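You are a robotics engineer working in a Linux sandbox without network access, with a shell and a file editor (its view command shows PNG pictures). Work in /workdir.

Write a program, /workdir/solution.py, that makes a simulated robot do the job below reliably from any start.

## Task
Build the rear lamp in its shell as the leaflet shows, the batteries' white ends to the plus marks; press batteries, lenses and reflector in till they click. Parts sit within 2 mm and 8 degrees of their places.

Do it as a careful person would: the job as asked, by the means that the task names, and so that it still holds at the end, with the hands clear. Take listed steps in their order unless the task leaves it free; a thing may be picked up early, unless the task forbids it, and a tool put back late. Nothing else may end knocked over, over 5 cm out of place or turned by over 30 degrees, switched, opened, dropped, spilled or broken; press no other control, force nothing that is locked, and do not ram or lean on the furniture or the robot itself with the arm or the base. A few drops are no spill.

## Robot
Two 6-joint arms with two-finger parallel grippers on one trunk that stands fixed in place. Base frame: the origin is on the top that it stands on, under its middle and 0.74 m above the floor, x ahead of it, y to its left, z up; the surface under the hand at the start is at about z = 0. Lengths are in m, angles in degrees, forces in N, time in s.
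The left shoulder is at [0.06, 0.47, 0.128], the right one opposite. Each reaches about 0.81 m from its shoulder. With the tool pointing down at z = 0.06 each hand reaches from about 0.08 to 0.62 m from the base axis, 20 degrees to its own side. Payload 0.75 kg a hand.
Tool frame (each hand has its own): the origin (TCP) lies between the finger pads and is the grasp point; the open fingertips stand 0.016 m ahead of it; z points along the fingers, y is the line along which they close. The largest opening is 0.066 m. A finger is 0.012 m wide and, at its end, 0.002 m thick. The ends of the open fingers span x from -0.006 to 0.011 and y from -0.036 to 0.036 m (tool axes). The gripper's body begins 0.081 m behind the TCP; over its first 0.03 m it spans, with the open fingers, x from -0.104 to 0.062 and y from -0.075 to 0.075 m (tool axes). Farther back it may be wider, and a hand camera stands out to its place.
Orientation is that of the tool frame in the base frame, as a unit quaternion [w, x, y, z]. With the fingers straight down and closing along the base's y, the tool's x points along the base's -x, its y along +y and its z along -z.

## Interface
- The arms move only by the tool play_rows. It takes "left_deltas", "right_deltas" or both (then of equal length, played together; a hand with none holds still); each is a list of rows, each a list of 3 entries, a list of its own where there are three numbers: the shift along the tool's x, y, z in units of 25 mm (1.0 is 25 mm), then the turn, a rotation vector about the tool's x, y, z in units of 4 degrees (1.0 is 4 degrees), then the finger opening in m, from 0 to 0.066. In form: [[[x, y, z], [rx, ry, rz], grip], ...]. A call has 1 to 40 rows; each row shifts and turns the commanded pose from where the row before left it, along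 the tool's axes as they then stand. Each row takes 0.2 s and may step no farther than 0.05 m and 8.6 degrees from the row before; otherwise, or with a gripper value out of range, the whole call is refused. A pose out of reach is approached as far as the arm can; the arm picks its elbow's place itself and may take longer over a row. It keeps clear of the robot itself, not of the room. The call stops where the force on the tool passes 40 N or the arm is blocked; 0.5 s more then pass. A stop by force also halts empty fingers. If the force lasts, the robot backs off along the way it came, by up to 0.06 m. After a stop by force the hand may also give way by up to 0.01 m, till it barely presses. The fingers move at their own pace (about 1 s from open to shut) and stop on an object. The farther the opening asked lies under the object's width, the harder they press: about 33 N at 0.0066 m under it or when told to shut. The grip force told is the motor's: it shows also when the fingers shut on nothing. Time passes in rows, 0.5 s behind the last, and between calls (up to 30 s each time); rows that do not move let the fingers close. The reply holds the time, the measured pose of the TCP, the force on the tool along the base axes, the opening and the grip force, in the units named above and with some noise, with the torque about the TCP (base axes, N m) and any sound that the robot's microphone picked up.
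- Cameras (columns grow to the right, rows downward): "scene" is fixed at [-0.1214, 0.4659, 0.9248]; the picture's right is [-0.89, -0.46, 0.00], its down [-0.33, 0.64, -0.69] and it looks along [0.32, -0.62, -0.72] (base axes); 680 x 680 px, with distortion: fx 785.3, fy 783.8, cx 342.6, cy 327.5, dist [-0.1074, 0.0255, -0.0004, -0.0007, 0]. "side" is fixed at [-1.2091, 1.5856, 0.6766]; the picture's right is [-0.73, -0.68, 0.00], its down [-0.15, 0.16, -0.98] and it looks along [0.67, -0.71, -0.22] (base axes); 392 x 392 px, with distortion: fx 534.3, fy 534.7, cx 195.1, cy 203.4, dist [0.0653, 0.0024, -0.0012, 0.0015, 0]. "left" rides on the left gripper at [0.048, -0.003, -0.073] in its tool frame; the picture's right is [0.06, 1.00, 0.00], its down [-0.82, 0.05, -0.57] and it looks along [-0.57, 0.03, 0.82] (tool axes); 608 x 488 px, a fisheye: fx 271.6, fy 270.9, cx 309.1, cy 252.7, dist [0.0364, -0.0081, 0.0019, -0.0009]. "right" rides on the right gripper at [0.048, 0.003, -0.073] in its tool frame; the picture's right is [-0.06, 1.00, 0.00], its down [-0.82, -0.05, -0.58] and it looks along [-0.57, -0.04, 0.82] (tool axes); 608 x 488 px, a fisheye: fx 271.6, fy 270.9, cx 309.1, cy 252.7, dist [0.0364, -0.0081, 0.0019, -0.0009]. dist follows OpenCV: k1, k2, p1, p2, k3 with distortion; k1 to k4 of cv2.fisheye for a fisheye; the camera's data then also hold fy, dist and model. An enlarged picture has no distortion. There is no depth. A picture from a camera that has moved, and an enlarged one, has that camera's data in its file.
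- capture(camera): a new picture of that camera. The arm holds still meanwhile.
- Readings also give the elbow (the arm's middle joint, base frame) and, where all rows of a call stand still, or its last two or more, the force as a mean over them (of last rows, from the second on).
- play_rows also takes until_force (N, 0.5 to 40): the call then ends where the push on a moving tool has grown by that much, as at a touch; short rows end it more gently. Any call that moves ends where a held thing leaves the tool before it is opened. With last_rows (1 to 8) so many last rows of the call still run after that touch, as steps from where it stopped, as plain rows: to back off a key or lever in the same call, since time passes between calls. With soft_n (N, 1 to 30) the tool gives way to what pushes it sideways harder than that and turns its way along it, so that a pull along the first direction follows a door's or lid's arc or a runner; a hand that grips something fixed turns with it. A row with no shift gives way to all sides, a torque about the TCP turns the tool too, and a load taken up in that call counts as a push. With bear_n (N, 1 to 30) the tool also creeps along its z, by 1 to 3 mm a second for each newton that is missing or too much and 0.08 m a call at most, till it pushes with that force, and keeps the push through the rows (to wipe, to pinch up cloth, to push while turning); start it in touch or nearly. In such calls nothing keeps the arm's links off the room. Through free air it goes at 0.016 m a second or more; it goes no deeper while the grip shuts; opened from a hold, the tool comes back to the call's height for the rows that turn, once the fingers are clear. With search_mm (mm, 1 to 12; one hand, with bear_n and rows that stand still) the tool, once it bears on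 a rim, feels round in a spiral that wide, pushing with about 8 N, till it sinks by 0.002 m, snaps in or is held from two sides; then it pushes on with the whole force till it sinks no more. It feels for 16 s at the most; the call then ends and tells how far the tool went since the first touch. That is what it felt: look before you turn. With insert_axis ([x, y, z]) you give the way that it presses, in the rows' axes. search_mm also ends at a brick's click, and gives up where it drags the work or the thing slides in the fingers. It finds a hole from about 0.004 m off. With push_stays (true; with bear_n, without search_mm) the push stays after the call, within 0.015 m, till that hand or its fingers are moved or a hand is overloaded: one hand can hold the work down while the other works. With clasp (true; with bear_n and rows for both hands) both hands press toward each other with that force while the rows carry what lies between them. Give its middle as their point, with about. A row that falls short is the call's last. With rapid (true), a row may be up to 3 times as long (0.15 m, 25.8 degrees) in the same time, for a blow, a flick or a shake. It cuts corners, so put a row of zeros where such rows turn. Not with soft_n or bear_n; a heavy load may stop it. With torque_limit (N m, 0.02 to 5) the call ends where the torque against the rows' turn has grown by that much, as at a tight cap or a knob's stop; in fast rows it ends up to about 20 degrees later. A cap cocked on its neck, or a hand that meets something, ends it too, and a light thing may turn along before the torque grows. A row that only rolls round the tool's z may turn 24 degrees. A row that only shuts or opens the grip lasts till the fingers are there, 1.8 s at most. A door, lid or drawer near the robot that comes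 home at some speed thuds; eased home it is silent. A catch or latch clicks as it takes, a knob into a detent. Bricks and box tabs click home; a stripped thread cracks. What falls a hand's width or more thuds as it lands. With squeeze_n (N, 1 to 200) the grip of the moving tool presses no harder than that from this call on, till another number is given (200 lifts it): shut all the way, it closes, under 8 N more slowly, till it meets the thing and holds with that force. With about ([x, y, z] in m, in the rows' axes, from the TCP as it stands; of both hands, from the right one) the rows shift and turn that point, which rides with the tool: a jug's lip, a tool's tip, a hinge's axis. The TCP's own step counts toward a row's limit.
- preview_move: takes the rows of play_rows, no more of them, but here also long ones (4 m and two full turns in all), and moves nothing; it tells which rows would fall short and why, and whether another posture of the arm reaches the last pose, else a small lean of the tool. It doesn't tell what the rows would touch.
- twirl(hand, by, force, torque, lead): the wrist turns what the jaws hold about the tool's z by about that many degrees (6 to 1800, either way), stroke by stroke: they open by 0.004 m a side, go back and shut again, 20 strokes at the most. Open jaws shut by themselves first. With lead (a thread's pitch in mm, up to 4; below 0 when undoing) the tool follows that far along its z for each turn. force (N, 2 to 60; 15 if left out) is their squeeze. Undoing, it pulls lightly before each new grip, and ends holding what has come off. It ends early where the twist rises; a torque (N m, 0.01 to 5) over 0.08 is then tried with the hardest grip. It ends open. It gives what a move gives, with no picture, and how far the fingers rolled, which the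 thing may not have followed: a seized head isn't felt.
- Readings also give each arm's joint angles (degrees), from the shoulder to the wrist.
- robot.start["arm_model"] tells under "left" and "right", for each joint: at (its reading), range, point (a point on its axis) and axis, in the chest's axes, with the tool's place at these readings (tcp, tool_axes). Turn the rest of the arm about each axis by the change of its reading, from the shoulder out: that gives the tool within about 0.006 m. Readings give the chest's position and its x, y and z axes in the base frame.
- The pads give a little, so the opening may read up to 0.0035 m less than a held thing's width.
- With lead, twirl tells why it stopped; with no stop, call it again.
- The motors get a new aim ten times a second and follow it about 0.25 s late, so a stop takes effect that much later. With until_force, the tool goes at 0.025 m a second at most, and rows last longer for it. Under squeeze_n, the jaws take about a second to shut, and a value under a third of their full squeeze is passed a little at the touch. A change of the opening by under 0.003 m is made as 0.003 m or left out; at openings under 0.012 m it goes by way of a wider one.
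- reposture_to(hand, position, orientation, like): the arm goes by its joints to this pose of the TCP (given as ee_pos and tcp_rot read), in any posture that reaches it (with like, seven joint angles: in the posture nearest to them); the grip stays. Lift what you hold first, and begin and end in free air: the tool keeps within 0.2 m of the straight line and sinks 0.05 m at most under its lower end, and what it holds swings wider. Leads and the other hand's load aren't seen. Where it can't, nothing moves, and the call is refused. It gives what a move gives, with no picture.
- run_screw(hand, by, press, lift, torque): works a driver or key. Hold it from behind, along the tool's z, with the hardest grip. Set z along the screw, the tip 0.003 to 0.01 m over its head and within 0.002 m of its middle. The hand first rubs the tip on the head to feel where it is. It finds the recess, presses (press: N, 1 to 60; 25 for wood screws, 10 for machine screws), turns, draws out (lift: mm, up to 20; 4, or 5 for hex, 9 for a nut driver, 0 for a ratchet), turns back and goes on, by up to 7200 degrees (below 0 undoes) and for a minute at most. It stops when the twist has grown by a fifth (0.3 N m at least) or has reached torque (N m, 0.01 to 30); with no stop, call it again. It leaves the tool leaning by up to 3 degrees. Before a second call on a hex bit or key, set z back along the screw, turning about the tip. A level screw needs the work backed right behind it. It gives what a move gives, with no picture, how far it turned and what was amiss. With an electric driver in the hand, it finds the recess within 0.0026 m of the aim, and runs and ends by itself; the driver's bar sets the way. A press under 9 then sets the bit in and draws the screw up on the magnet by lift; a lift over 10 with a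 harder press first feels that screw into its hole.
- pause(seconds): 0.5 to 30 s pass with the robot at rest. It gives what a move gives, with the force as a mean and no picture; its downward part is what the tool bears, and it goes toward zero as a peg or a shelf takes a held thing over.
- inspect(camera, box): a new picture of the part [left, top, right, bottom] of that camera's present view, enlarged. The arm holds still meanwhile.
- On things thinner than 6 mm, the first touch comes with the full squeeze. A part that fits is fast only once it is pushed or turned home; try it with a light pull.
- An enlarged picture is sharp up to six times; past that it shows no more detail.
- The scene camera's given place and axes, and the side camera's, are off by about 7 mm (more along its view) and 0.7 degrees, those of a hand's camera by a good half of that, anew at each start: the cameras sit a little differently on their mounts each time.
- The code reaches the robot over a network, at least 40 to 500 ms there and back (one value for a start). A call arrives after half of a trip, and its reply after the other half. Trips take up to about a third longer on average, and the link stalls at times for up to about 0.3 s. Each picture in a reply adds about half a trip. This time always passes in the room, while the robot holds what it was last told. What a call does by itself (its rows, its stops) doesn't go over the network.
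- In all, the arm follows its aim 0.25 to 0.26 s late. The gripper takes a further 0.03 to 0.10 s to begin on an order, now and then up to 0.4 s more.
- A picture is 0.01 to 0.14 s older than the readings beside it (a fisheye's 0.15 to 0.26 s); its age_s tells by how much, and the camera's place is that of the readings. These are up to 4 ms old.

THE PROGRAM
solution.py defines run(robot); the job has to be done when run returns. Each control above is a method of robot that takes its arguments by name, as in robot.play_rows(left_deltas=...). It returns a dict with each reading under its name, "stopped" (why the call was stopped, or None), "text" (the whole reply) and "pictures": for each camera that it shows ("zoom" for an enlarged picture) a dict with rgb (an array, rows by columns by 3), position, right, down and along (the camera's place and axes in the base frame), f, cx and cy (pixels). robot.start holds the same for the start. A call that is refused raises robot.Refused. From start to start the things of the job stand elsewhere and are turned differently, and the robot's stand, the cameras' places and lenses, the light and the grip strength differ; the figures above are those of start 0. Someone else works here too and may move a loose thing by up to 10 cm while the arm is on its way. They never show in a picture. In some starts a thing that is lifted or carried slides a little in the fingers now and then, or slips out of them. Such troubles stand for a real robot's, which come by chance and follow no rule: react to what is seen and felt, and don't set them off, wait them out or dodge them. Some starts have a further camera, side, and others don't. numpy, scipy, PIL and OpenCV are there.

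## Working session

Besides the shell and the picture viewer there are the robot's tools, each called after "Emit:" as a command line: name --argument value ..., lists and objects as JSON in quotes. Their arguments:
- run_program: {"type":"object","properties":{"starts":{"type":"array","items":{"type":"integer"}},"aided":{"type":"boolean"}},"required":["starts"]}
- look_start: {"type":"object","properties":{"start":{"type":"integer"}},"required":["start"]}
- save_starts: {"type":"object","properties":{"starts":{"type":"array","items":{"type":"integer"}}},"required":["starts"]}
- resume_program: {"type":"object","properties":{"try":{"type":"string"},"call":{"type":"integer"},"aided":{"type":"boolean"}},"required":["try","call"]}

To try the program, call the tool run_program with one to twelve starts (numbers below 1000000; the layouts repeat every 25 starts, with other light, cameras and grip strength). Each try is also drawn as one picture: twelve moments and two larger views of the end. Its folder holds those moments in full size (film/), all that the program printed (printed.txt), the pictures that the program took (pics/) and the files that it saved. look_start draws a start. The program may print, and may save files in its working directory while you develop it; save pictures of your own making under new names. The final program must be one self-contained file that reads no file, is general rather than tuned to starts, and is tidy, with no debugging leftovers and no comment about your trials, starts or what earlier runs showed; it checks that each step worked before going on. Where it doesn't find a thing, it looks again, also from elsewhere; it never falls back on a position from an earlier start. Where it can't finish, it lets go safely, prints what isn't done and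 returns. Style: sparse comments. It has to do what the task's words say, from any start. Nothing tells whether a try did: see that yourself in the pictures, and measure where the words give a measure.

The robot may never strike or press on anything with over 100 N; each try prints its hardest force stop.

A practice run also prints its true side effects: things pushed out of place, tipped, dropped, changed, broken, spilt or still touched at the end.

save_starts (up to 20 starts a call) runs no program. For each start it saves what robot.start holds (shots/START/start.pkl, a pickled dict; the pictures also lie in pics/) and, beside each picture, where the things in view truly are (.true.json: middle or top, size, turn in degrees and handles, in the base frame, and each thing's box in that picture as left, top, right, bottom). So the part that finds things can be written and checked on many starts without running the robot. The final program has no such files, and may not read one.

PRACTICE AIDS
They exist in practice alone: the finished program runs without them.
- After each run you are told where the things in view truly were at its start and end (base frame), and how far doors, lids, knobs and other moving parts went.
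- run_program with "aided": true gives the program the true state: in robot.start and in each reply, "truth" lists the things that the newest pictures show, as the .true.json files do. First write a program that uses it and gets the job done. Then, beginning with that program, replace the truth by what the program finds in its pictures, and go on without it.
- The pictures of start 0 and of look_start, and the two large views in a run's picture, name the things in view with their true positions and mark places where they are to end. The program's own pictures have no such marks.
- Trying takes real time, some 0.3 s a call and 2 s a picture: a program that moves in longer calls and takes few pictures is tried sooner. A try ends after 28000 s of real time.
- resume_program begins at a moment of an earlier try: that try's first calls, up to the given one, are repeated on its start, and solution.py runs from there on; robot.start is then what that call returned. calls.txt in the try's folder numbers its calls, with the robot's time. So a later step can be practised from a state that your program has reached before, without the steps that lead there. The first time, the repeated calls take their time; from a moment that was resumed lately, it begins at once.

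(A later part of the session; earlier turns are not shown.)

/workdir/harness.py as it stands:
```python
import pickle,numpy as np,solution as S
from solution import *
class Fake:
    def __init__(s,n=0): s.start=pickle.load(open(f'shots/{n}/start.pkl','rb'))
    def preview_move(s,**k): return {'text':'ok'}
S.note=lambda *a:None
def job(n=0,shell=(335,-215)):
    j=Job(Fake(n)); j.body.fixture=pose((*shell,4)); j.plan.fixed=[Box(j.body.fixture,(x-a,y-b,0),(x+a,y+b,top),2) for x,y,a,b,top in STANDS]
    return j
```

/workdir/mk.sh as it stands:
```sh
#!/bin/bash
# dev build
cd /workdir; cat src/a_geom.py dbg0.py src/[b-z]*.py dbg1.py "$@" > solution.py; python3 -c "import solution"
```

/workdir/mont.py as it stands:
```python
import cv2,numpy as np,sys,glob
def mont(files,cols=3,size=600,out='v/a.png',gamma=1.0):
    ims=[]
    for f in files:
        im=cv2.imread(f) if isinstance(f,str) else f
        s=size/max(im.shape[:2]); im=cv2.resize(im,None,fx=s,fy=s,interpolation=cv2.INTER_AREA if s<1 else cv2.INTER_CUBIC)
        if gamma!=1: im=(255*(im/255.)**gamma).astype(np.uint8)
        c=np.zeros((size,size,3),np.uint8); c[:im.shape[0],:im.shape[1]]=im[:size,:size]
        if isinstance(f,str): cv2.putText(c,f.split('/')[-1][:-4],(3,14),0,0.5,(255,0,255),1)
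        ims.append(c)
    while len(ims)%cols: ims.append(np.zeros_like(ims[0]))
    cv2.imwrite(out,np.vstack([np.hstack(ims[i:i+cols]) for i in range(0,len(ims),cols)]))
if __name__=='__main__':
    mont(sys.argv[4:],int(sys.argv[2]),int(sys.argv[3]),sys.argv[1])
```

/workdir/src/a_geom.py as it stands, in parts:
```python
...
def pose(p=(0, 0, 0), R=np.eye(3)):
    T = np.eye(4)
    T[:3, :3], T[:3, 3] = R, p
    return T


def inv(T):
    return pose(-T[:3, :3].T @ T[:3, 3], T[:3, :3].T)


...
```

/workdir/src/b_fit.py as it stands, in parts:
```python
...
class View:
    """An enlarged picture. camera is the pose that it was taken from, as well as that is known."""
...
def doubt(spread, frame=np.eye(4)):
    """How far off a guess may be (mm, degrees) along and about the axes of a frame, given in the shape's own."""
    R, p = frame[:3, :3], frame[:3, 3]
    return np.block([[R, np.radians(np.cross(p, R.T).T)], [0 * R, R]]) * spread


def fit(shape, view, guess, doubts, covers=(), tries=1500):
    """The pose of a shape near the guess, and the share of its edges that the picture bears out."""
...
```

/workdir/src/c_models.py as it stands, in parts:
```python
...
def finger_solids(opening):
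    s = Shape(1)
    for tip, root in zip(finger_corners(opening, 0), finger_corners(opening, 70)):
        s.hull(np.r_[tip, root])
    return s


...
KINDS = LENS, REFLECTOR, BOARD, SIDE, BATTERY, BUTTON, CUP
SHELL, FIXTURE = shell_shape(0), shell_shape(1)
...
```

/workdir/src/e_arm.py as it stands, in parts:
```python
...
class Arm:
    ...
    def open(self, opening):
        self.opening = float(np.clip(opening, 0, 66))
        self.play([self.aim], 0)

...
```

```bash
cd /workdir && ./mk.sh; awk '$1>=134 && $1<=191' runs/031_start14/log.txt | grep -v "preview\| low\| at \|saw [^r]" | cut -c1-170 | head -70; echo; awk '$1>=149 && $1<=166' runs/031_start1/log.txt | grep -v "preview\| at " | cut -c1-150 | uniq
```

```text
134   ways [(0.26, [-0.0, -0.0, 1.0])]
134 reflector [303.56 -88.78  13.53] cost inf tilt False
134   restage 1.50 0.01 [[249.0, -230.0, 5.0], [409.0, -353.0, 5.0], [419.0, -66.0, 5.0]]
135   over 0.72 [ 1.28 -0.23  0.16 -0.75  0.7  -0.3 ]
135   width 23.00 33.20 [-0.54 -0.7  -1.01 -0.34  0.2   0.03]
136   held 0.67 [ 0.88 -0.2  -0.84  0.1   0.36  0.26]
136   held 0.68 [ 0.92 -0.19 -0.9   0.08  0.44  0.27]
136   held 0.67 [-0.4  -0.21 -0.61  0.11  1.1   0.28]
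137   held 0.61 [-0.82 -0.06  0.05  0.17 -0.39 -0.02]
137   held 0.63 [ 0.9  -0.04 -0.7   0.07 -0.48  0.02]
137   held 0.63 [ 0.9  -0.04 -0.7   0.08 -0.48  0.02]
138   ways []
139   ways [(-0.14, [0.0, -0.1, 1.0])]
146   saw reflector [ 248.55 -229.91   16.87] 0.64
146   saw reflector [273.91  43.53  16.18] 0.30
146   saw reflector [360.53  68.33  14.02] 0.14
147   ways []
148   ways [(-0.15, [-0.0, -0.1, 1.0])]
158   saw reflector [ 226.85 -230.1    14.2 ] 0.41
158   saw reflector [361.21  67.18  15.22] 0.26
158   saw reflector [318.64  44.49  13.01] 0.25
158   saw reflector [290.76 107.89  13.83] 0.18
159   ways []
160   ways [(-0.06, [-0.0, 0.1, 1.0])]
161   ways [(-0.1, [-0.0, 0.1, 1.0])]
162   ways [(-0.15, [-0.0, 0.1, 1.0])]
163   ways [(-0.05, [0.0, 0.1, 1.0])]
164   ways [(-0.08, [0.0, 0.1, 1.0])]
165   ways [(-0.12, [-0.0, -0.0, 1.0])]
166   ways [(-0.12, [0.1, -0.1, 1.0])]
176   saw reflector [ 232.75 -229.88   13.82] 0.45
176   saw reflector [290.08  45.1   14.62] 0.29
176   saw reflector [361.25  67.54  14.91] 0.26
176   saw reflector [290.56 107.78  15.89] 0.19
176   saw reflector [ 175.22 -230.01   15.13] 0.09
177   ways [(0.22, [-0.0, -0.0, 1.0])]
177 reflector [ 247.44 -229.79   13.29] cost 0.05 tilt 1.30
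178   over 0.72 [ 1.1  -0.41  1.92 -0.56 -0.54 -0.1 ]
178   width 23.00 32.90 [-0.36  0.71  0.79  0.18 -0.06  0.26]
179   held 0.65 [ 0.22 -0.03 -0.25  0.03  1.07 -0.1 ]
179   held 0.65 [ 0.22 -0.02 -0.28  0.02  1.11 -0.1 ]
179   held 0.65 [ 0.23 -0.02 -0.28  0.02  1.11 -0.09]
180   shell 0.80 [ 0.74  0.11 -0.02 -0.02 -0.01  0.04]
181   held 0.63 [ 0.4  -0.04 -0.27 -0.03  0.02  0.05]
181   held 0.68 [ 0.92 -0.1   0.74  0.13  1.51  0.08]
181   held 0.63 [ 0.4  -0.04 -0.28 -0.    0.02  0.04]
182   shell 0.72 [ 0.72 -0.1  -0.94  0.01  0.    0.09]
183   held 0.67 [-0.02  0.    0.14  0.17 -0.16 -0.05]
183   held 0.67 [-0.01  0.    0.14  0.18 -0.15 -0.05]
183   held 0.61 [-0.51  0.09 -0.86  0.04 -1.56 -0.13]
184   held 0.64 [-0.7  -0.12 -1.02 -0.13 -0.46  0.12]
184   held 0.64 [-0.7  -0.11 -1.05 -0.14 -0.44  0.12]
184   held 0.64 [-0.7  -0.11 -1.06 -0.14 -0.44  0.12]
184   engaged [0.29 0.35 1.43] [0.24 0.33 3.74]
185   shell 0.57 [ 0.12  0.19 -0.02 -0.05  0.06 -0.06]
185   fitted 0.67 [-0.39 -0.02  2.17 -0.06 -0.09 -0.05] reflector
185   fitted 0.67 [-0.41 -0.02  2.22 -0.08 -0.07 -0.06] reflector
185    REPLY ['heard: snap'] None
186   shell 0.62 [ 0.42  0.26  0.   -0.03  0.05 -0.02]
186   fitted 0.67 [-0.11  0.01  0.94 -0.08 -0.14  0.01] reflector
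186   fitted 0.67 [-0.1   0.01  0.96 -0.14 -0.17 -0.02] reflector
187   ways [(0.34, [-0.2, -1.0, 0.0]), (0.17, [0.2, 1.0, -0.1]), (-0.12, [0.2, -0.0, 1.0])]
187 side lens [515.42  -8.19   3.61] cost inf tilt False
187   restage 5.32 4.96 [[252.0, -215.0, 5.0], [409.0, -355.0, 5.0], [411.0, -75.0, 5.0]]
188   over 0.78 [-0.23 -0.06 -0.29  0.64 -0.15  0.07]
188   width 20.70 33.40 [-0.17 -0.82 -1.03 -0.01 -0.09 -0.19]
189   held 0.77 [ 0.11  0.03  0.    0.19 -0.1   0.19]
189   held 0.77 [ 0.11  0.03  0.    0.19 -0.12  0.19]
189   held 0.77 [ 0.11  0.03 -0.    0.19 -0.12  0.19]
189    REPLY ['stopped in row 26 (right hand): the held thing left the tool; the commanded pose is now the measured one'] stopped in row 26 (right hand): the held thing l

149   ways [(0.12, [0.1, -0.0, 1.0])]
149 reflector [ 246.22 -227.74   12.23] cost 0.40 tilt 4.48
150   over 0.61 [ 1.82 -0.53  1.74 -1.91 -2.54 -0.21]
150   width 22.90 33.40 [-0.22  0.78  0.64  0.21  0.1   0.28]
151   held 0.55 [-0.39  0.02 -0.66 -0.18  1.06  0.  ]
151   held 0.56 [ 1.77 -0.01 -0.71 -0.08  1.4   0.  ]
151   held 0.58 [ 2.44 -0.03 -0.81 -0.04  0.78 -0.  ]
152   shell 0.83 [ 0.68  0.2  -0.16 -0.02 -0.01  0.02]
153   held 0.50 [-0.7  -0.03 -0.36 -0.06  0.62 -0.13]
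153   held 0.50 [ 1.78 -0.23 -1.48  0.    2.77 -0.35]
153   held 0.51 [ 2.76 -0.33 -1.25  0.1   3.57 -0.24]
153     low 31.57 [-2.23 -0.82 -1.04  0.51  0.35] [-1.8 -1.2  1.8]
153     low 31.09 [0.05 1.79 0.02 0.18 0.06] [ 5.   5.5 -1.6]
153     low 29.29 [-0.08  0.24  0.02  0.17  0.02] [ 4.9  5.5 -1. ]
153     low 25.85 [-0.38  0.21  0.17  0.08 -0.  ] [0.7 0.7 2.3]
153     low 23.79 [-0.57 -0.18 -0.1  -0.21 -0.08] [0.9 0.6 3.1]
154   shell 0.80 [ 0.3   0.31 -0.35 -0.   -0.02  0.01]
155   held 0.54 [-0.18  0.04  0.41 -0.1   0.23 -0.03]
155   held 0.55 [-0.14 -0.1  -0.95 -0.1   1.02 -0.23]
155   held 0.56 [-0.19 -0.12 -1.03 -0.02  0.87 -0.24]
155     low 23.59 [-0.2  -0.04 -0.35 -0.1  -0.04] [0.9 0.6 3.1]
155     low 20.54 [-1.11 -0.64 -0.16  0.12  0.19] [-0.1  0.1  4.4]
155     low 18.57 [-0.85 -1.08 -0.32  0.28  0.19] [-1.2  0.1  2.2]
155     low 17.00 [ 0.69  0.44  0.14 -0.14 -0.19] [0.4 0.4 3.3]
155     low 15.11 [ 0.51  0.09  0.16 -0.18 -0.2 ] [0.9 0.5 3.8]
155     low 13.79 [ 0.5   0.17  0.12 -0.15  0.2 ] [-1.8  0.3  4.5]
155     low 12.22 [ 0.38  0.14 -0.03  0.03  0.17] [-4.2 -1.8  6.7]
155     low 10.72 [ 0.86  0.56 -0.01 -0.01 -0.11] [-0.7  0.4  7.7]
155     low 10.80 [ 1.06  0.57  0.05 -0.11 -0.28] [ 4.9  5.4 -0.1]
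155     low 9.76 [ 1.    0.82  0.23 -0.28 -0.27] [-1.7 -0.5  8.4]
155     low 18.20 [ 0.15  0.68  0.2   0.04 -0.21] [-0.4  0.1 -4.7]
155     low 15.96 [ 0.2   0.73  0.29 -0.07  0.19] [0.1 0.7 3.5]
155     low 11.89 [ 0.15 -1.2  -0.46  0.17  0.25] [-1.8 -2.3  1.1]
155     low 10.88 [ 0.37  1.3   0.13 -0.04  0.13] [0.2 0.6 2.7]
155     low 9.97 [ 0.98  0.52  0.22 -0.11  0.33] [2.2 1.  5. ]
155     low 20.12 [ 0.29 -0.39  0.02  0.06  0.1 ] [ 1.1  1.5 -5.4]
155     low 18.91 [-0.22  0.81  0.03  0.08  0.17] [-0.4 -0.3  2.1]
155     low 16.90 [ 0.    0.96  0.12 -0.02  0.17] [0.2 1.4 2.5]
155     low 14.20 [-0.12  0.56  0.13  0.   -0.02] [-0.8 -0.1  2.6]
155     low 12.36 [-0.    0.4   0.15 -0.08  0.02] [0.7 1.  2.9]
155     low 10.15 [-0.17 -0.6  -0.22 -0.11 -0.06] [-2.6 -2.4  3.3]
155     low 9.43 [ 0.97  0.45  0.   -0.37  0.04] [-1.4 -0.5  7.4]
155     low 9.20 [ 1.22  0.13  0.24 -0.04 -0.19] [-4.2 -3.8  2.4]
155     low 8.91 [ 1.42  0.21  0.09 -0.25 -0.07] [-0.6 -1.4  8.2]
155     low 9.10 [ 1.1  -0.12  0.01 -0.16 -0.16] [-1.8 -1.8  6.5]
155     low 8.93 [ 1.08 -0.25 -0.04 -0.13 -0.19] [ 1.  -0.7 15.4]
155     low 8.91 [ 1.1  -0.25 -0.01 -0.19 -0.17] [ 1.3 -0.8 15.3]
156   tight 0.81 [ 0.13 -0.    0.71  0.11  0.57 -0.1 ]
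157   shell 0.80 [ 0.44  0.08 -0.29 -0.02  0.01  0.03]
158   held 0.57 [ 0.88  0.06 -0.14 -0.04  2.53  0.3 ]
158   held 0.57 [ 0.77  0.08 -0.32 -0.09  2.22  0.29]
158   held 0.56 [ 1.3  -0.11 -1.52 -0.08  4.35  0.07]
158     low 30.85 [-0.57  0.46 -2.57 -0.17 -0.6 ] [ 0.5  0.9 -4.8]
158     low 29.72 [ 0.63  1.04 -0.47 -0.24  0.16] [ 5.5  4.9 -0.9]
158     low 28.43 [ 0.61 -0.07  0.13 -0.12 -0.05] [ 4.9  6.  -1.6]
158     low 24.73 [-0.67 -0.25  0.17  0.38  0.04] [-0.6 -1.1  0.9]
159   shell 0.70 [ 0.46  0.31 -0.83  0.02  0.02  0.04]
160   held 0.53 [ 1.11 -0.05 -0.34 -0.11  0.98  0.05]
160   held 0.53 [ 1.12 -0.06 -0.36 -0.11  1.02  0.05]
160   held 0.48 [-0.03 -0.3  -0.47  0.02  3.62 -0.04]
160     low 25.54 [-0.62 -1.36 -0.85  0.47 -0.01] [-0.6 -1.1  0.9]
160     low 24.28 [ 0.96 -0.41  0.15 -0.09  0.15] [ 4.3  3.4 -3.9]
160     low 21.54 [ 0.25 -1.6  -0.13  0.13  0.14] [-0.6 -2.8  1.3]
160     low 20.16 [-0.21 -1.5  -0.23  0.29 -0.38] [-0.2 -1.2  2. ]
160     low 18.88 [ 0.53  0.41  0.04 -0.05 -0.06] [-0.1 -0.7  2.4]
160     low 16.57 [ 0.93  1.05  0.15 -0.2   0.01] [1.  0.9 2.7]
160     low 14.59 [ 0.2   0.16  0.12 -0.2  -0.01] [1.  0.1 4. ]
160     low 13.86 [ 0.33  0.49  0.21 -0.29 -0.01] [-0.9 -0.2  8.6]
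160     low 13.56 [ 0.44  0.6   0.23 -0.32  0.07] [-2.5 -2.3  3.7]
160     low 12.00 [ 0.67  0.82 -0.06 -0.02  0.12] [-4.2 -2.6  6.1]
160     low 10.50 [ 0.58  1.33  0.03 -0.11  0.14] [ 0.6  1.7 10.3]
160     low 10.68 [ 0.49  1.14  0.03 -0.09  0.01] [ 4.2  4.4 -2. ]
160     low 10.37 [ 0.33  0.99  0.15 -0.23 -0.  ] [ 1.8  2.2 10.7]
160     low 10.60 [ 0.44  1.04  0.01  0.03 -0.1 ] [-4.  -4.   4.8]
160     low 10.29 [ 0.75  1.09  0.16 -0.04 -0.  ] [-0.5  1.7 15.1]
160     low 10.93 [ 0.35 -2.49 -0.16 -0.07 -0.03] [ 4.5  7.3 -0.4]
160     low 9.72 [ 0.74 -2.01 -0.21 -0.    0.03] [-4.5 -5.7  6.4]
160     low 9.58 [ 1.18 -1.48 -0.13 -0.12 -0.11] [-3.  -4.2 12.1]
160     low 9.49 [ 1.03 -1.22  0.   -0.03 -0.09] [-0.1 -1.9 14.6]
161   tight 0.71 [ 0.13 -0.13  2.05  0.49  1.11 -0.17]
161     low 11.77 [0. 0. 0. 0. 0.] [ 0.2  0.4 -5.1]
161     low 10.28 [ 0.37 -1.08  0.02 -0.08 -0.04] [-1.5 -0.7  6.1]
161     low 9.57 [ 0.66 -0.76  0.09 -0.14 -0.17] [-3.1 -2.7 12.8]
161     low 9.60 [ 0.91 -0.53 -0.06  0.03 -0.16] [-5.  -6.7  6.8]
161     low 9.29 [ 1.07 -0.25  0.14 -0.21 -0.22] [-0.6 -0.8 18. ]
161     low 9.38 [ 1.08 -0.15  0.17 -0.21 -0.17] [-5.  -6.9 13.8]
161     low 9.39 [ 1.24  0.01 -0.05  0.06 -0.17] [-4.  -5.2  9. ]
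162   shell 0.48 [ 0.57  0.06 -0.3  -0.05  0.04 -0.07]
162   shell 0.48 [ 0.55  0.15 -0.33 -0.29  0.16 -0.17]
162   fitted 0.43 [-1.07 -1.42 -1.34 -1.13 -0.1  -0.85] reflector
162   fitted 0.61 [ 2.22  1.71  5.35 -2.07  1.42 -0.31] reflector
163   shell 0.55 [ 0.42  0.67 -0.43  0.04  0.06  0.06]
163   shell 0.55 [ 0.38  0.69 -0.27  0.1   0.31  0.05]
163   fitted 0.54 [-1.34 -0.79 -0.09  0.08  0.52  0.1 ] reflector
163   fitted 0.58 [ 0.65  4.48  7.85  2.72  0.32 -0.16] reflector
163     low 13.41 [ 0.93  0.   -0.27  0.03 -0.22] [ 1.3 -0.4  3.7]
163     low 11.57 [-0.62  0.51 -0.23 -0.04  0.04] [0.2 0.  5.2]
163     low 11.53 [-0.56  0.71  0.12 -0.04  0.05] [ 2.   2.4 14.4]
163     low 11.54 [-0.48  0.85  0.23 -0.06  0.01] [-0.6 -0.9 15.7]
163     low 11.41 [-0.27  1.04  0.16 -0.35 -0.2 ] [-2.3 -0.3 21.3]
163     low 11.30 [-0.16  1.07  0.22 -0.37 -0.16] [-5.4 -3.7 20.7]
163     low 11.30 [-0.06  1.06  0.22 -0.38 -0.05] [-5.1 -3.9 22.9]
163     low 11.20 [-0.07  1.15  0.22 -0.38  0.06] [-5.  -3.5 28.6]
164   shell 0.57 [ 0.72  0.45 -0.54  0.01  0.07 -0.07]
164   fitted 0.59 [-0.81 -1.48  2.59 -1.7  -0.82 -0.14] reflector
164   fitted 0.54 [ 3.85  5.1   5.24  3.02 -2.33  0.01] reflector
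164     low 12.75 [ 0.48 -0.44 -0.14 -0.02 -0.07] [0.6 1.2 3.6]
164     low 10.56 [-1.2   0.65 -0.18 -0.01 -0.05] [1.1 0.4 3.4]
164     low 8.55 [-1.12  0.55  0.09  0.22  0.04] [0.1 0.4 2.4]
164     low 7.25 [ 0.59 -0.79 -0.17 -0.13 -0.5 ] [-0.5 -0.2  5. ]
164     low 7.02 [ 0.71 -0.56 -0.07 -0.23 -0.5 ] [-1.6 -2.4 11.4]
164     low 7.11 [ 0.85 -0.01  0.23 -0.12 -0.11] [-1.8 -2.  17.7]
164     low 7.08 [ 0.87  0.    0.24 -0.16  0.05] [-3.2 -3.4 19.8]
164     low 6.98 [ 1.    0.24  0.32 -0.27 -0.2 ] [-2.5 -2.4 24.2]
164     low 6.96 [ 1.1   0.35  0.31 -0.33 -0.27] [-5.4 -6.  24.3]
164     low 6.86 [ 1.21  0.33  0.28 -0.37 -0.19] [-6.3 -7.3 25.6]
164     low 6.80 [ 1.23  0.38  0.12 -0.29 -0.15] [-7.8 -8.5 28.2]
164     low 6.31 [ 1.04  0.66  0.05 -0.31 -0.13] [-7.1 -7.3 33.2]
164     low 6.31 [ 1.13  0.66  0.1  -0.26 -0.02] [-9.2 -8.8 36.3]
165   shell 0.59 [ 0.5   0.3  -0.48  0.    0.08  0.01]
165   fitted 0.52 [ 0.16 -1.13  2.47 -0.93 -0.48  0.22] reflector
165   fitted 0.61 [ 4.15  6.17  6.81  4.18 -0.86  0.58] reflector
165 TROUBLE reflector did not seat
165 reflector [ 317.87 -206.93   25.77] cost 5.26 tilt 1.30
165   restage 5.26 0.00 [[244.0, -211.0, 5.0], [400.0, -353.0, 5.0], [403.0, -76.0, 5.0]]
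166   over 0.68 [-1.53  0.15  2.66 -5.11  1.25 -0.35]
166   width 22.90 32.70 [-0.61  0.07 -0.48 -0.03 -0.06  0.15]
```

```bash
cd /workdir && A=runs/031_start1; B=runs/031_start14; python3 mont.py v/a.png 4 400 $A/o149.jpg $A/o150.jpg $A/o151.jpg $A/o155.jpg $A/o160.jpg $A/o162.jpg $A/o163.jpg $A/o164.jpg $B/o138.jpg $B/o147.jpg $B/o159.jpg $B/o177.jpg; ls $B/o13[6-9].jpg $B/o14[6-8].jpg; awk '$1>=189 && $1<=191' $B/log.txt | grep -v preview | cut -c1-200 | head -20
```

```text
runs/031_start14/o136.jpg
runs/031_start14/o137.jpg
runs/031_start14/o138.jpg
runs/031_start14/o139.jpg
runs/031_start14/o146.jpg
runs/031_start14/o147.jpg
runs/031_start14/o148.jpg
189   held 0.77 [ 0.11  0.03  0.    0.19 -0.1   0.19]
189   held 0.77 [ 0.11  0.03  0.    0.19 -0.12  0.19]
189   held 0.77 [ 0.11  0.03 -0.    0.19 -0.12  0.19]
189    REPLY ['stopped in row 26 (right hand): the held thing left the tool; the commanded pose is now the measured one'] stopped in row 26 (right hand): the held thing left the tool; the commanded po
189 TROUBLE the arm stopped: stopped in row 26 (right hand): the held thing left the tool; the commanded pose is now the measured one
190   ways [(0.25, [-0.8, -0.5, -0.0]), (0.2, [0.8, 0.5, 0.0]), (-0.1, [0.2, 0.2, -1.0])]
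191   ways [(0.53, [-0.8, -0.5, -0.0]), (0.41, [0.8, 0.5, -0.0])]
191 side lens [ 434.64 -259.42    7.41] cost inf tilt 88.88
191   restage 0.03 4.96 [[247.0, -236.0, 5.0], [409.0, -354.0, 5.0], [411.0, -75.0, 5.0]]
```

View /workdir/v/a.png

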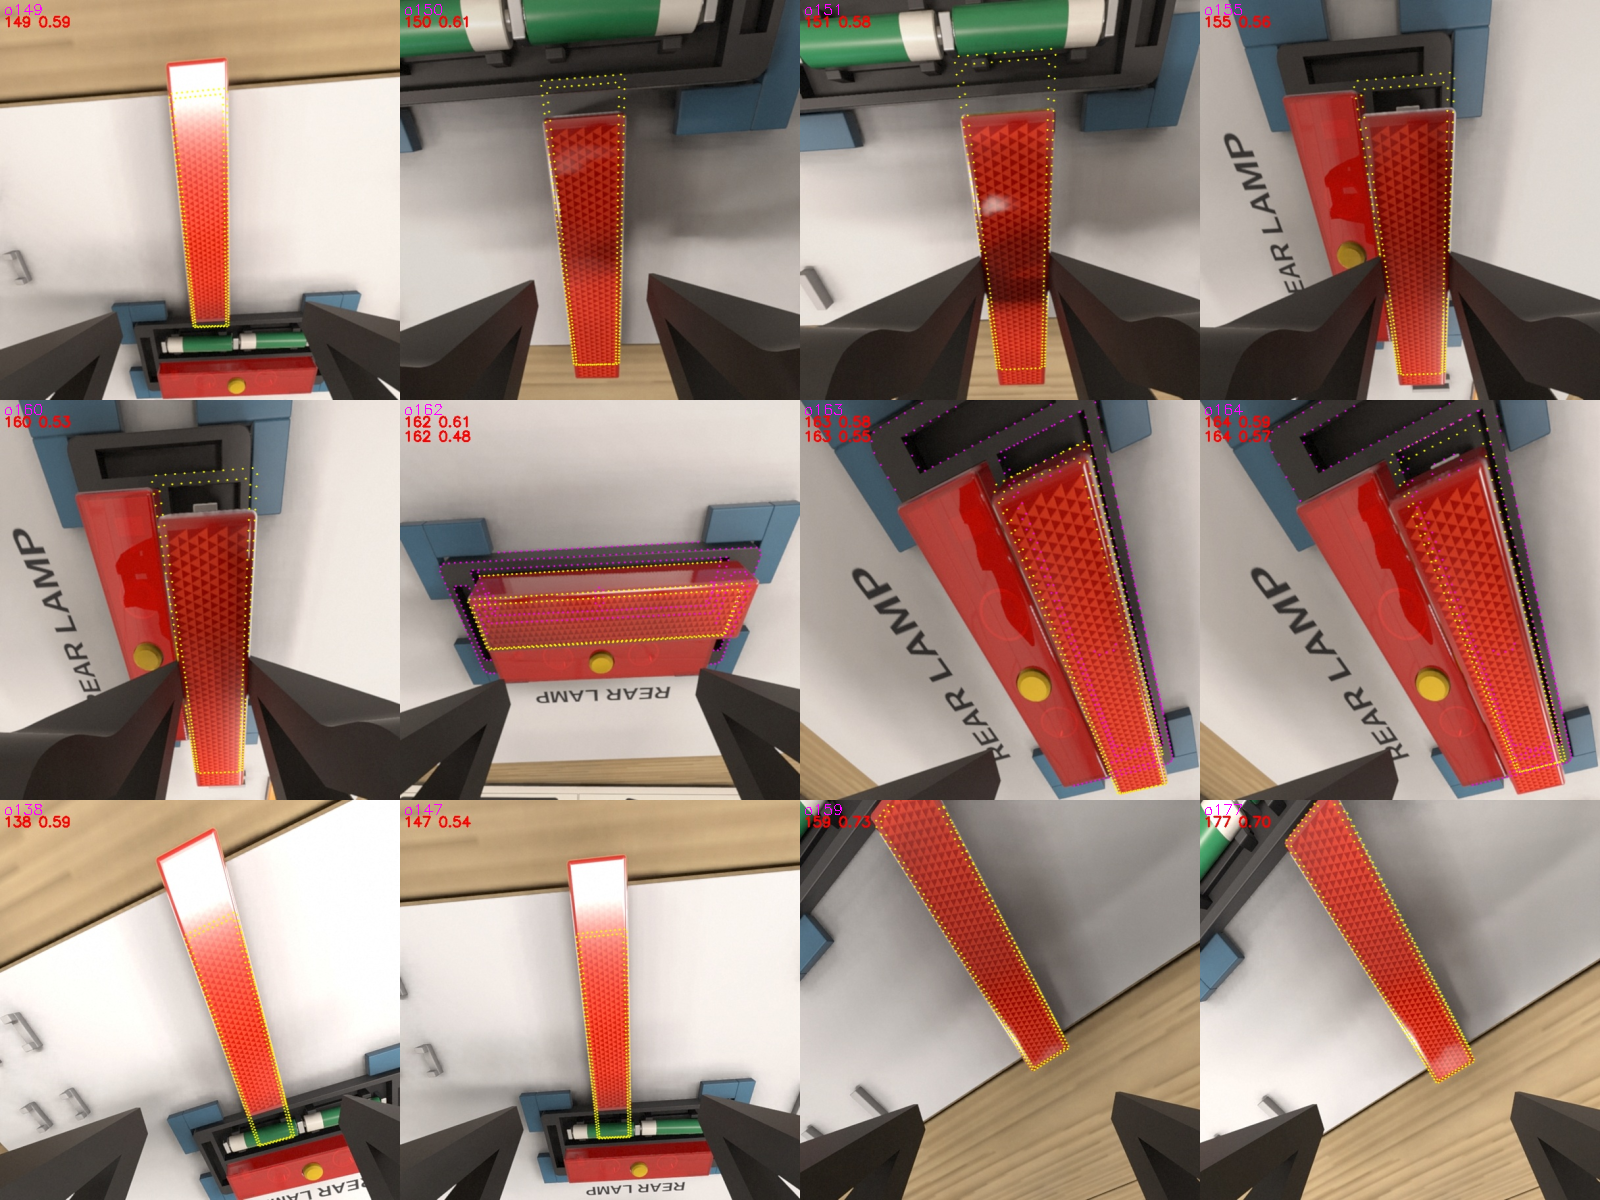

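```bash
cd /workdir && sed -n 72,100p src/b_fit.py && sed -n 1,47p src/g_find.py && cat > u44.py <<'E'
from harness import *
import glob,sys,time
from multiprocessing import Pool
def load(f):
    d=pickle.load(open(f,'rb'))
    v=View(dict(rgb=d['rgb'],f=d['f'],cx=d['cx'],cy=d['cy']),d['camera'])
    return d,v,[k for k in KINDS if k.name==d['kind']][0]
def one(f):
    d,v,kind=load(f)
    cov=[(finger_solids(d['width']),d['grip'],1.0)]+([(SHELL,d['shell'],0.2)] if d['shell'] is not None else [])
    D=lambda w:doubt((1.2*w,0.3,1.2*w,0.7,2.5*w,0.7),inv(d['held']))
    T,s=fit(kind.shape,v,d['grip']@d['held'],D(1),cov)
    out=[]
    t=time.time()
    for x in range(-24,25,4):
        T2,s2=fit(kind.shape,v,T@pose(x*X),D(1.3),cov,1000)
        out.append(((inv(T)@T2)[0,3],s2))
    out=np.array(out); far=abs(out[:,0])>3
    k=np.argmax(np.where(far,out[:,1],0))
    return f,kind.name,s,out[k,0],out[k,1]-s,time.time()-t,d['shell'] is not None
fs=sorted(glob.glob('runs/0[23]*/held*.pkl')); fs=[f for f in fs if f[5:8]>='027']
print(len(fs))
with Pool(2) as P: R=P.map(one,fs)
pickle.dump(R,open('u44.pkl','wb'))
for k in ('circuit board','lamp lens','reflector'):
    r=[x for x in R if x[1]==k]; print(k,len(r),np.percentile([x[4] for x in r],[0,10,50,90,97]).round(3),'t',np.mean([x[5] for x in r]))
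for x in sorted(R,key=lambda x:-x[4])[:30]: print(x[0][5:],x[1],'%.2f %.1f %+.3f'%x[2:5],x[6])
E
OMP_NUM_THREADS=1 python3 u44.py
```

```text
        for planes in self.solids:
            here = points @ planes[:, :3].T + planes[:, 3] - grow
            rate = (planes[:, :3] @ eye + planes[:, 3] - grow) - here
            cross = -here / np.where(abs(rate) < 1e-9, 1e-9, rate)
            enter = np.where(rate < 0, cross, 0).max(1)
            leave = np.where(rate >= 0, cross, 1).min(1)
            hidden |= np.maximum(enter, 0) < np.minimum(leave, 1)
        return hidden


class View:
    """An enlarged picture. camera is the pose that it was taken from, as well as that is known."""

    def __init__(self, picture, camera=None):
        self.rgb, self.f = picture['rgb'], float(picture['f'])
        self.centre = np.array([picture['cx'], picture['cy']], float)
        self.camera = camera
        if self.f > 1000:
            size = round(len(self.rgb) * 850 / self.f)
            scale = size / len(self.rgb)
            self.rgb = cv2.resize(self.rgb, (size, size), interpolation=cv2.INTER_AREA)
            self.f, self.centre = self.f * scale, (self.centre + 0.5) * scale - 0.5
        level = np.log(self.rgb.astype(np.float32) + 25)
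        level = cv2.GaussianBlur(level, (0, 0), 1.0)
        self.slopes = [cv2.Sobel(level, cv2.CV_32F, *d, scale=1 / 8) for d in ((1, 0), (0, 1))]

    def pixels(self, points):
        return self.centre + self.f * points[..., :2] / np.maximum(points[..., 2:], 1e-3)



# ---------------------------------------------------------------- finding things in a picture

class Sheet:
    """A view as it would look from straight above, true at one height, with a pixel for each mm."""

    def __init__(self, view, height, white=np.ones(3), half=180):
        eye = view.camera[:3, 3]
        along = view.camera[:3, :3] @ unit(np.r_[np.array(view.rgb.shape[1::-1]) / 2 - view.centre, view.f])
        self.corner = (eye + along * (height - eye[2]) / min(along[2], -0.3))[:2] - half
        self.height, self.view = height, view
        self.points = np.dstack([*(np.mgrid[:2 * half, :2 * half] + self.corner[:, None, None]), np.full((2 * half,) * 2, height)])
        self.uv = view.pixels(carry(inv(view.camera), self.points)).astype(np.float32)
        self.seen = view.inside(self.uv, 1)
        shrink = max(view.f / norm(eye - self.points[half, half]) * 0.35, 0.5)
        self.rgb = cv2.remap(cv2.GaussianBlur(view.rgb, (0, 0), shrink), self.uv, None, cv2.INTER_LINEAR, borderMode=cv2.BORDER_REPLICATE) / white
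        self.level = np.log(self.rgb + 10).astype(np.float32)

    def blank(self, corners):
        """Leaves out what a body with these corners covers."""
        mask = np.zeros(self.view.rgb.shape[:2], np.uint8)
        uv = self.view.pixels(carry(inv(self.view.camera), corners))
        cv2.fillConvexPoly(mask, cv2.convexHull(np.clip(uv, -5000, 5000).astype(np.int32)), 1)
        self.seen &= cv2.remap(mask, self.uv, None, cv2.INTER_NEAREST) == 0

    def match(self, layers, size, yaws):
        """The best response to a turned stencil, and its turn. layers: pairs of a map and its weights over u, v."""
        x, y = np.mgrid[-size:size + 1, -size:size + 1]
        responses = []
        for yaw in np.radians(yaws):
            u, v = x * np.cos(yaw) + y * np.sin(yaw), y * np.cos(yaw) - x * np.sin(yaw)
            responses.append(sum(cv2.filter2D((layer * self.seen).astype(np.float32), -1, weights(u, v).astype(np.float32),
                                              borderType=cv2.BORDER_CONSTANT) for layer, weights in layers))
        return np.max(responses, 0), np.array(yaws)[np.argmax(responses, 0)]

    def peaks(self, response, yaw, least, spacing, count):
        """The strength, place and turn of the best responses."""
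        found = np.argwhere((response == ndimage.maximum_filter(response, 2 * spacing + 1)) & (response > least) & self.seen)
        found = sorted(map(tuple, found), key=lambda at: -response[at])[:count]
        return [(response[at], self.points[at], yaw[at]) for at in found]


def mean_over(mask):
    return mask / mask.sum()


331
circuit board 80 [-0.5  -0.45 -0.39 -0.31 -0.29] t 0.3862653702497482
lamp lens 101 [-0.32 -0.26 -0.17 -0.12 -0.09] t 0.2812954033955489
reflector 150 [-0.15 -0.13 -0.09 -0.03  0.09] t 0.2633909829457601
031_start1/held153.pkl reflector 0.50 -7.4 +0.178 False
031_start1/held173.pkl reflector 0.44 -4.4 +0.155 False
031_start1/held151.pkl reflector 0.55 -8.0 +0.112 False
031_start1/held160.pkl reflector 0.53 -7.9 +0.100 False
031_start1/held158.pkl reflector 0.57 -6.9 +0.088 False
031_start1/held155.pkl reflector 0.54 -6.9 +0.084 False
027_start7/held122.pkl reflector 0.54 3.5 +0.077 False
027_start7/held120.pkl reflector 0.57 3.8 +0.028 False
031_start6/held125.pkl reflector 0.59 -13.6 +0.026 False
029_start0/held103.pkl reflector 0.57 -3.4 +0.014 True
029_start0/held098.pkl reflector 0.56 -15.5 +0.010 False
031_start6/held124.pkl reflector 0.56 -19.3 -0.006 False
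027_start9/held113.pkl reflector 0.54 7.3 -0.009 True
029_start8/held101.pkl reflector 0.59 19.9 -0.017 False
027_start9/held102.pkl reflector 0.62 -7.3 -0.024 False
027_start9/held104.pkl reflector 0.59 4.1 -0.025 False
029_start1/held101.pkl reflector 0.61 16.8 -0.025 False
028_start11/held120.pkl reflector 0.58 -8.9 -0.025 True
029_start14/held101.pkl reflector 0.65 -11.8 -0.026 False
027_start9/held106.pkl reflector 0.62 -4.4 -0.030 False
029_start3/held115.pkl lamp lens 0.59 -3.3 -0.032 False
029_start13/held109.pkl reflector 0.67 5.3 -0.035 False
031_start6/held128.pkl reflector 0.66 4.7 -0.035 False
029_start6/held114.pkl reflector 0.55 -5.0 -0.041 False
031_start14/held181.pkl reflector 0.63 -24.8 -0.046 False
029_start1/held094.pkl lamp lens 0.54 -3.1 -0.046 False
029_start13/held104.pkl reflector 0.69 3.8 -0.050 False
028_start5/held117.pkl reflector 0.61 3.6 -0.050 False
029_start1/held103.pkl reflector 0.60 16.8 -0.051 False
031_start1/held148.pkl reflector 0.61 -6.3 -0.052 False
```

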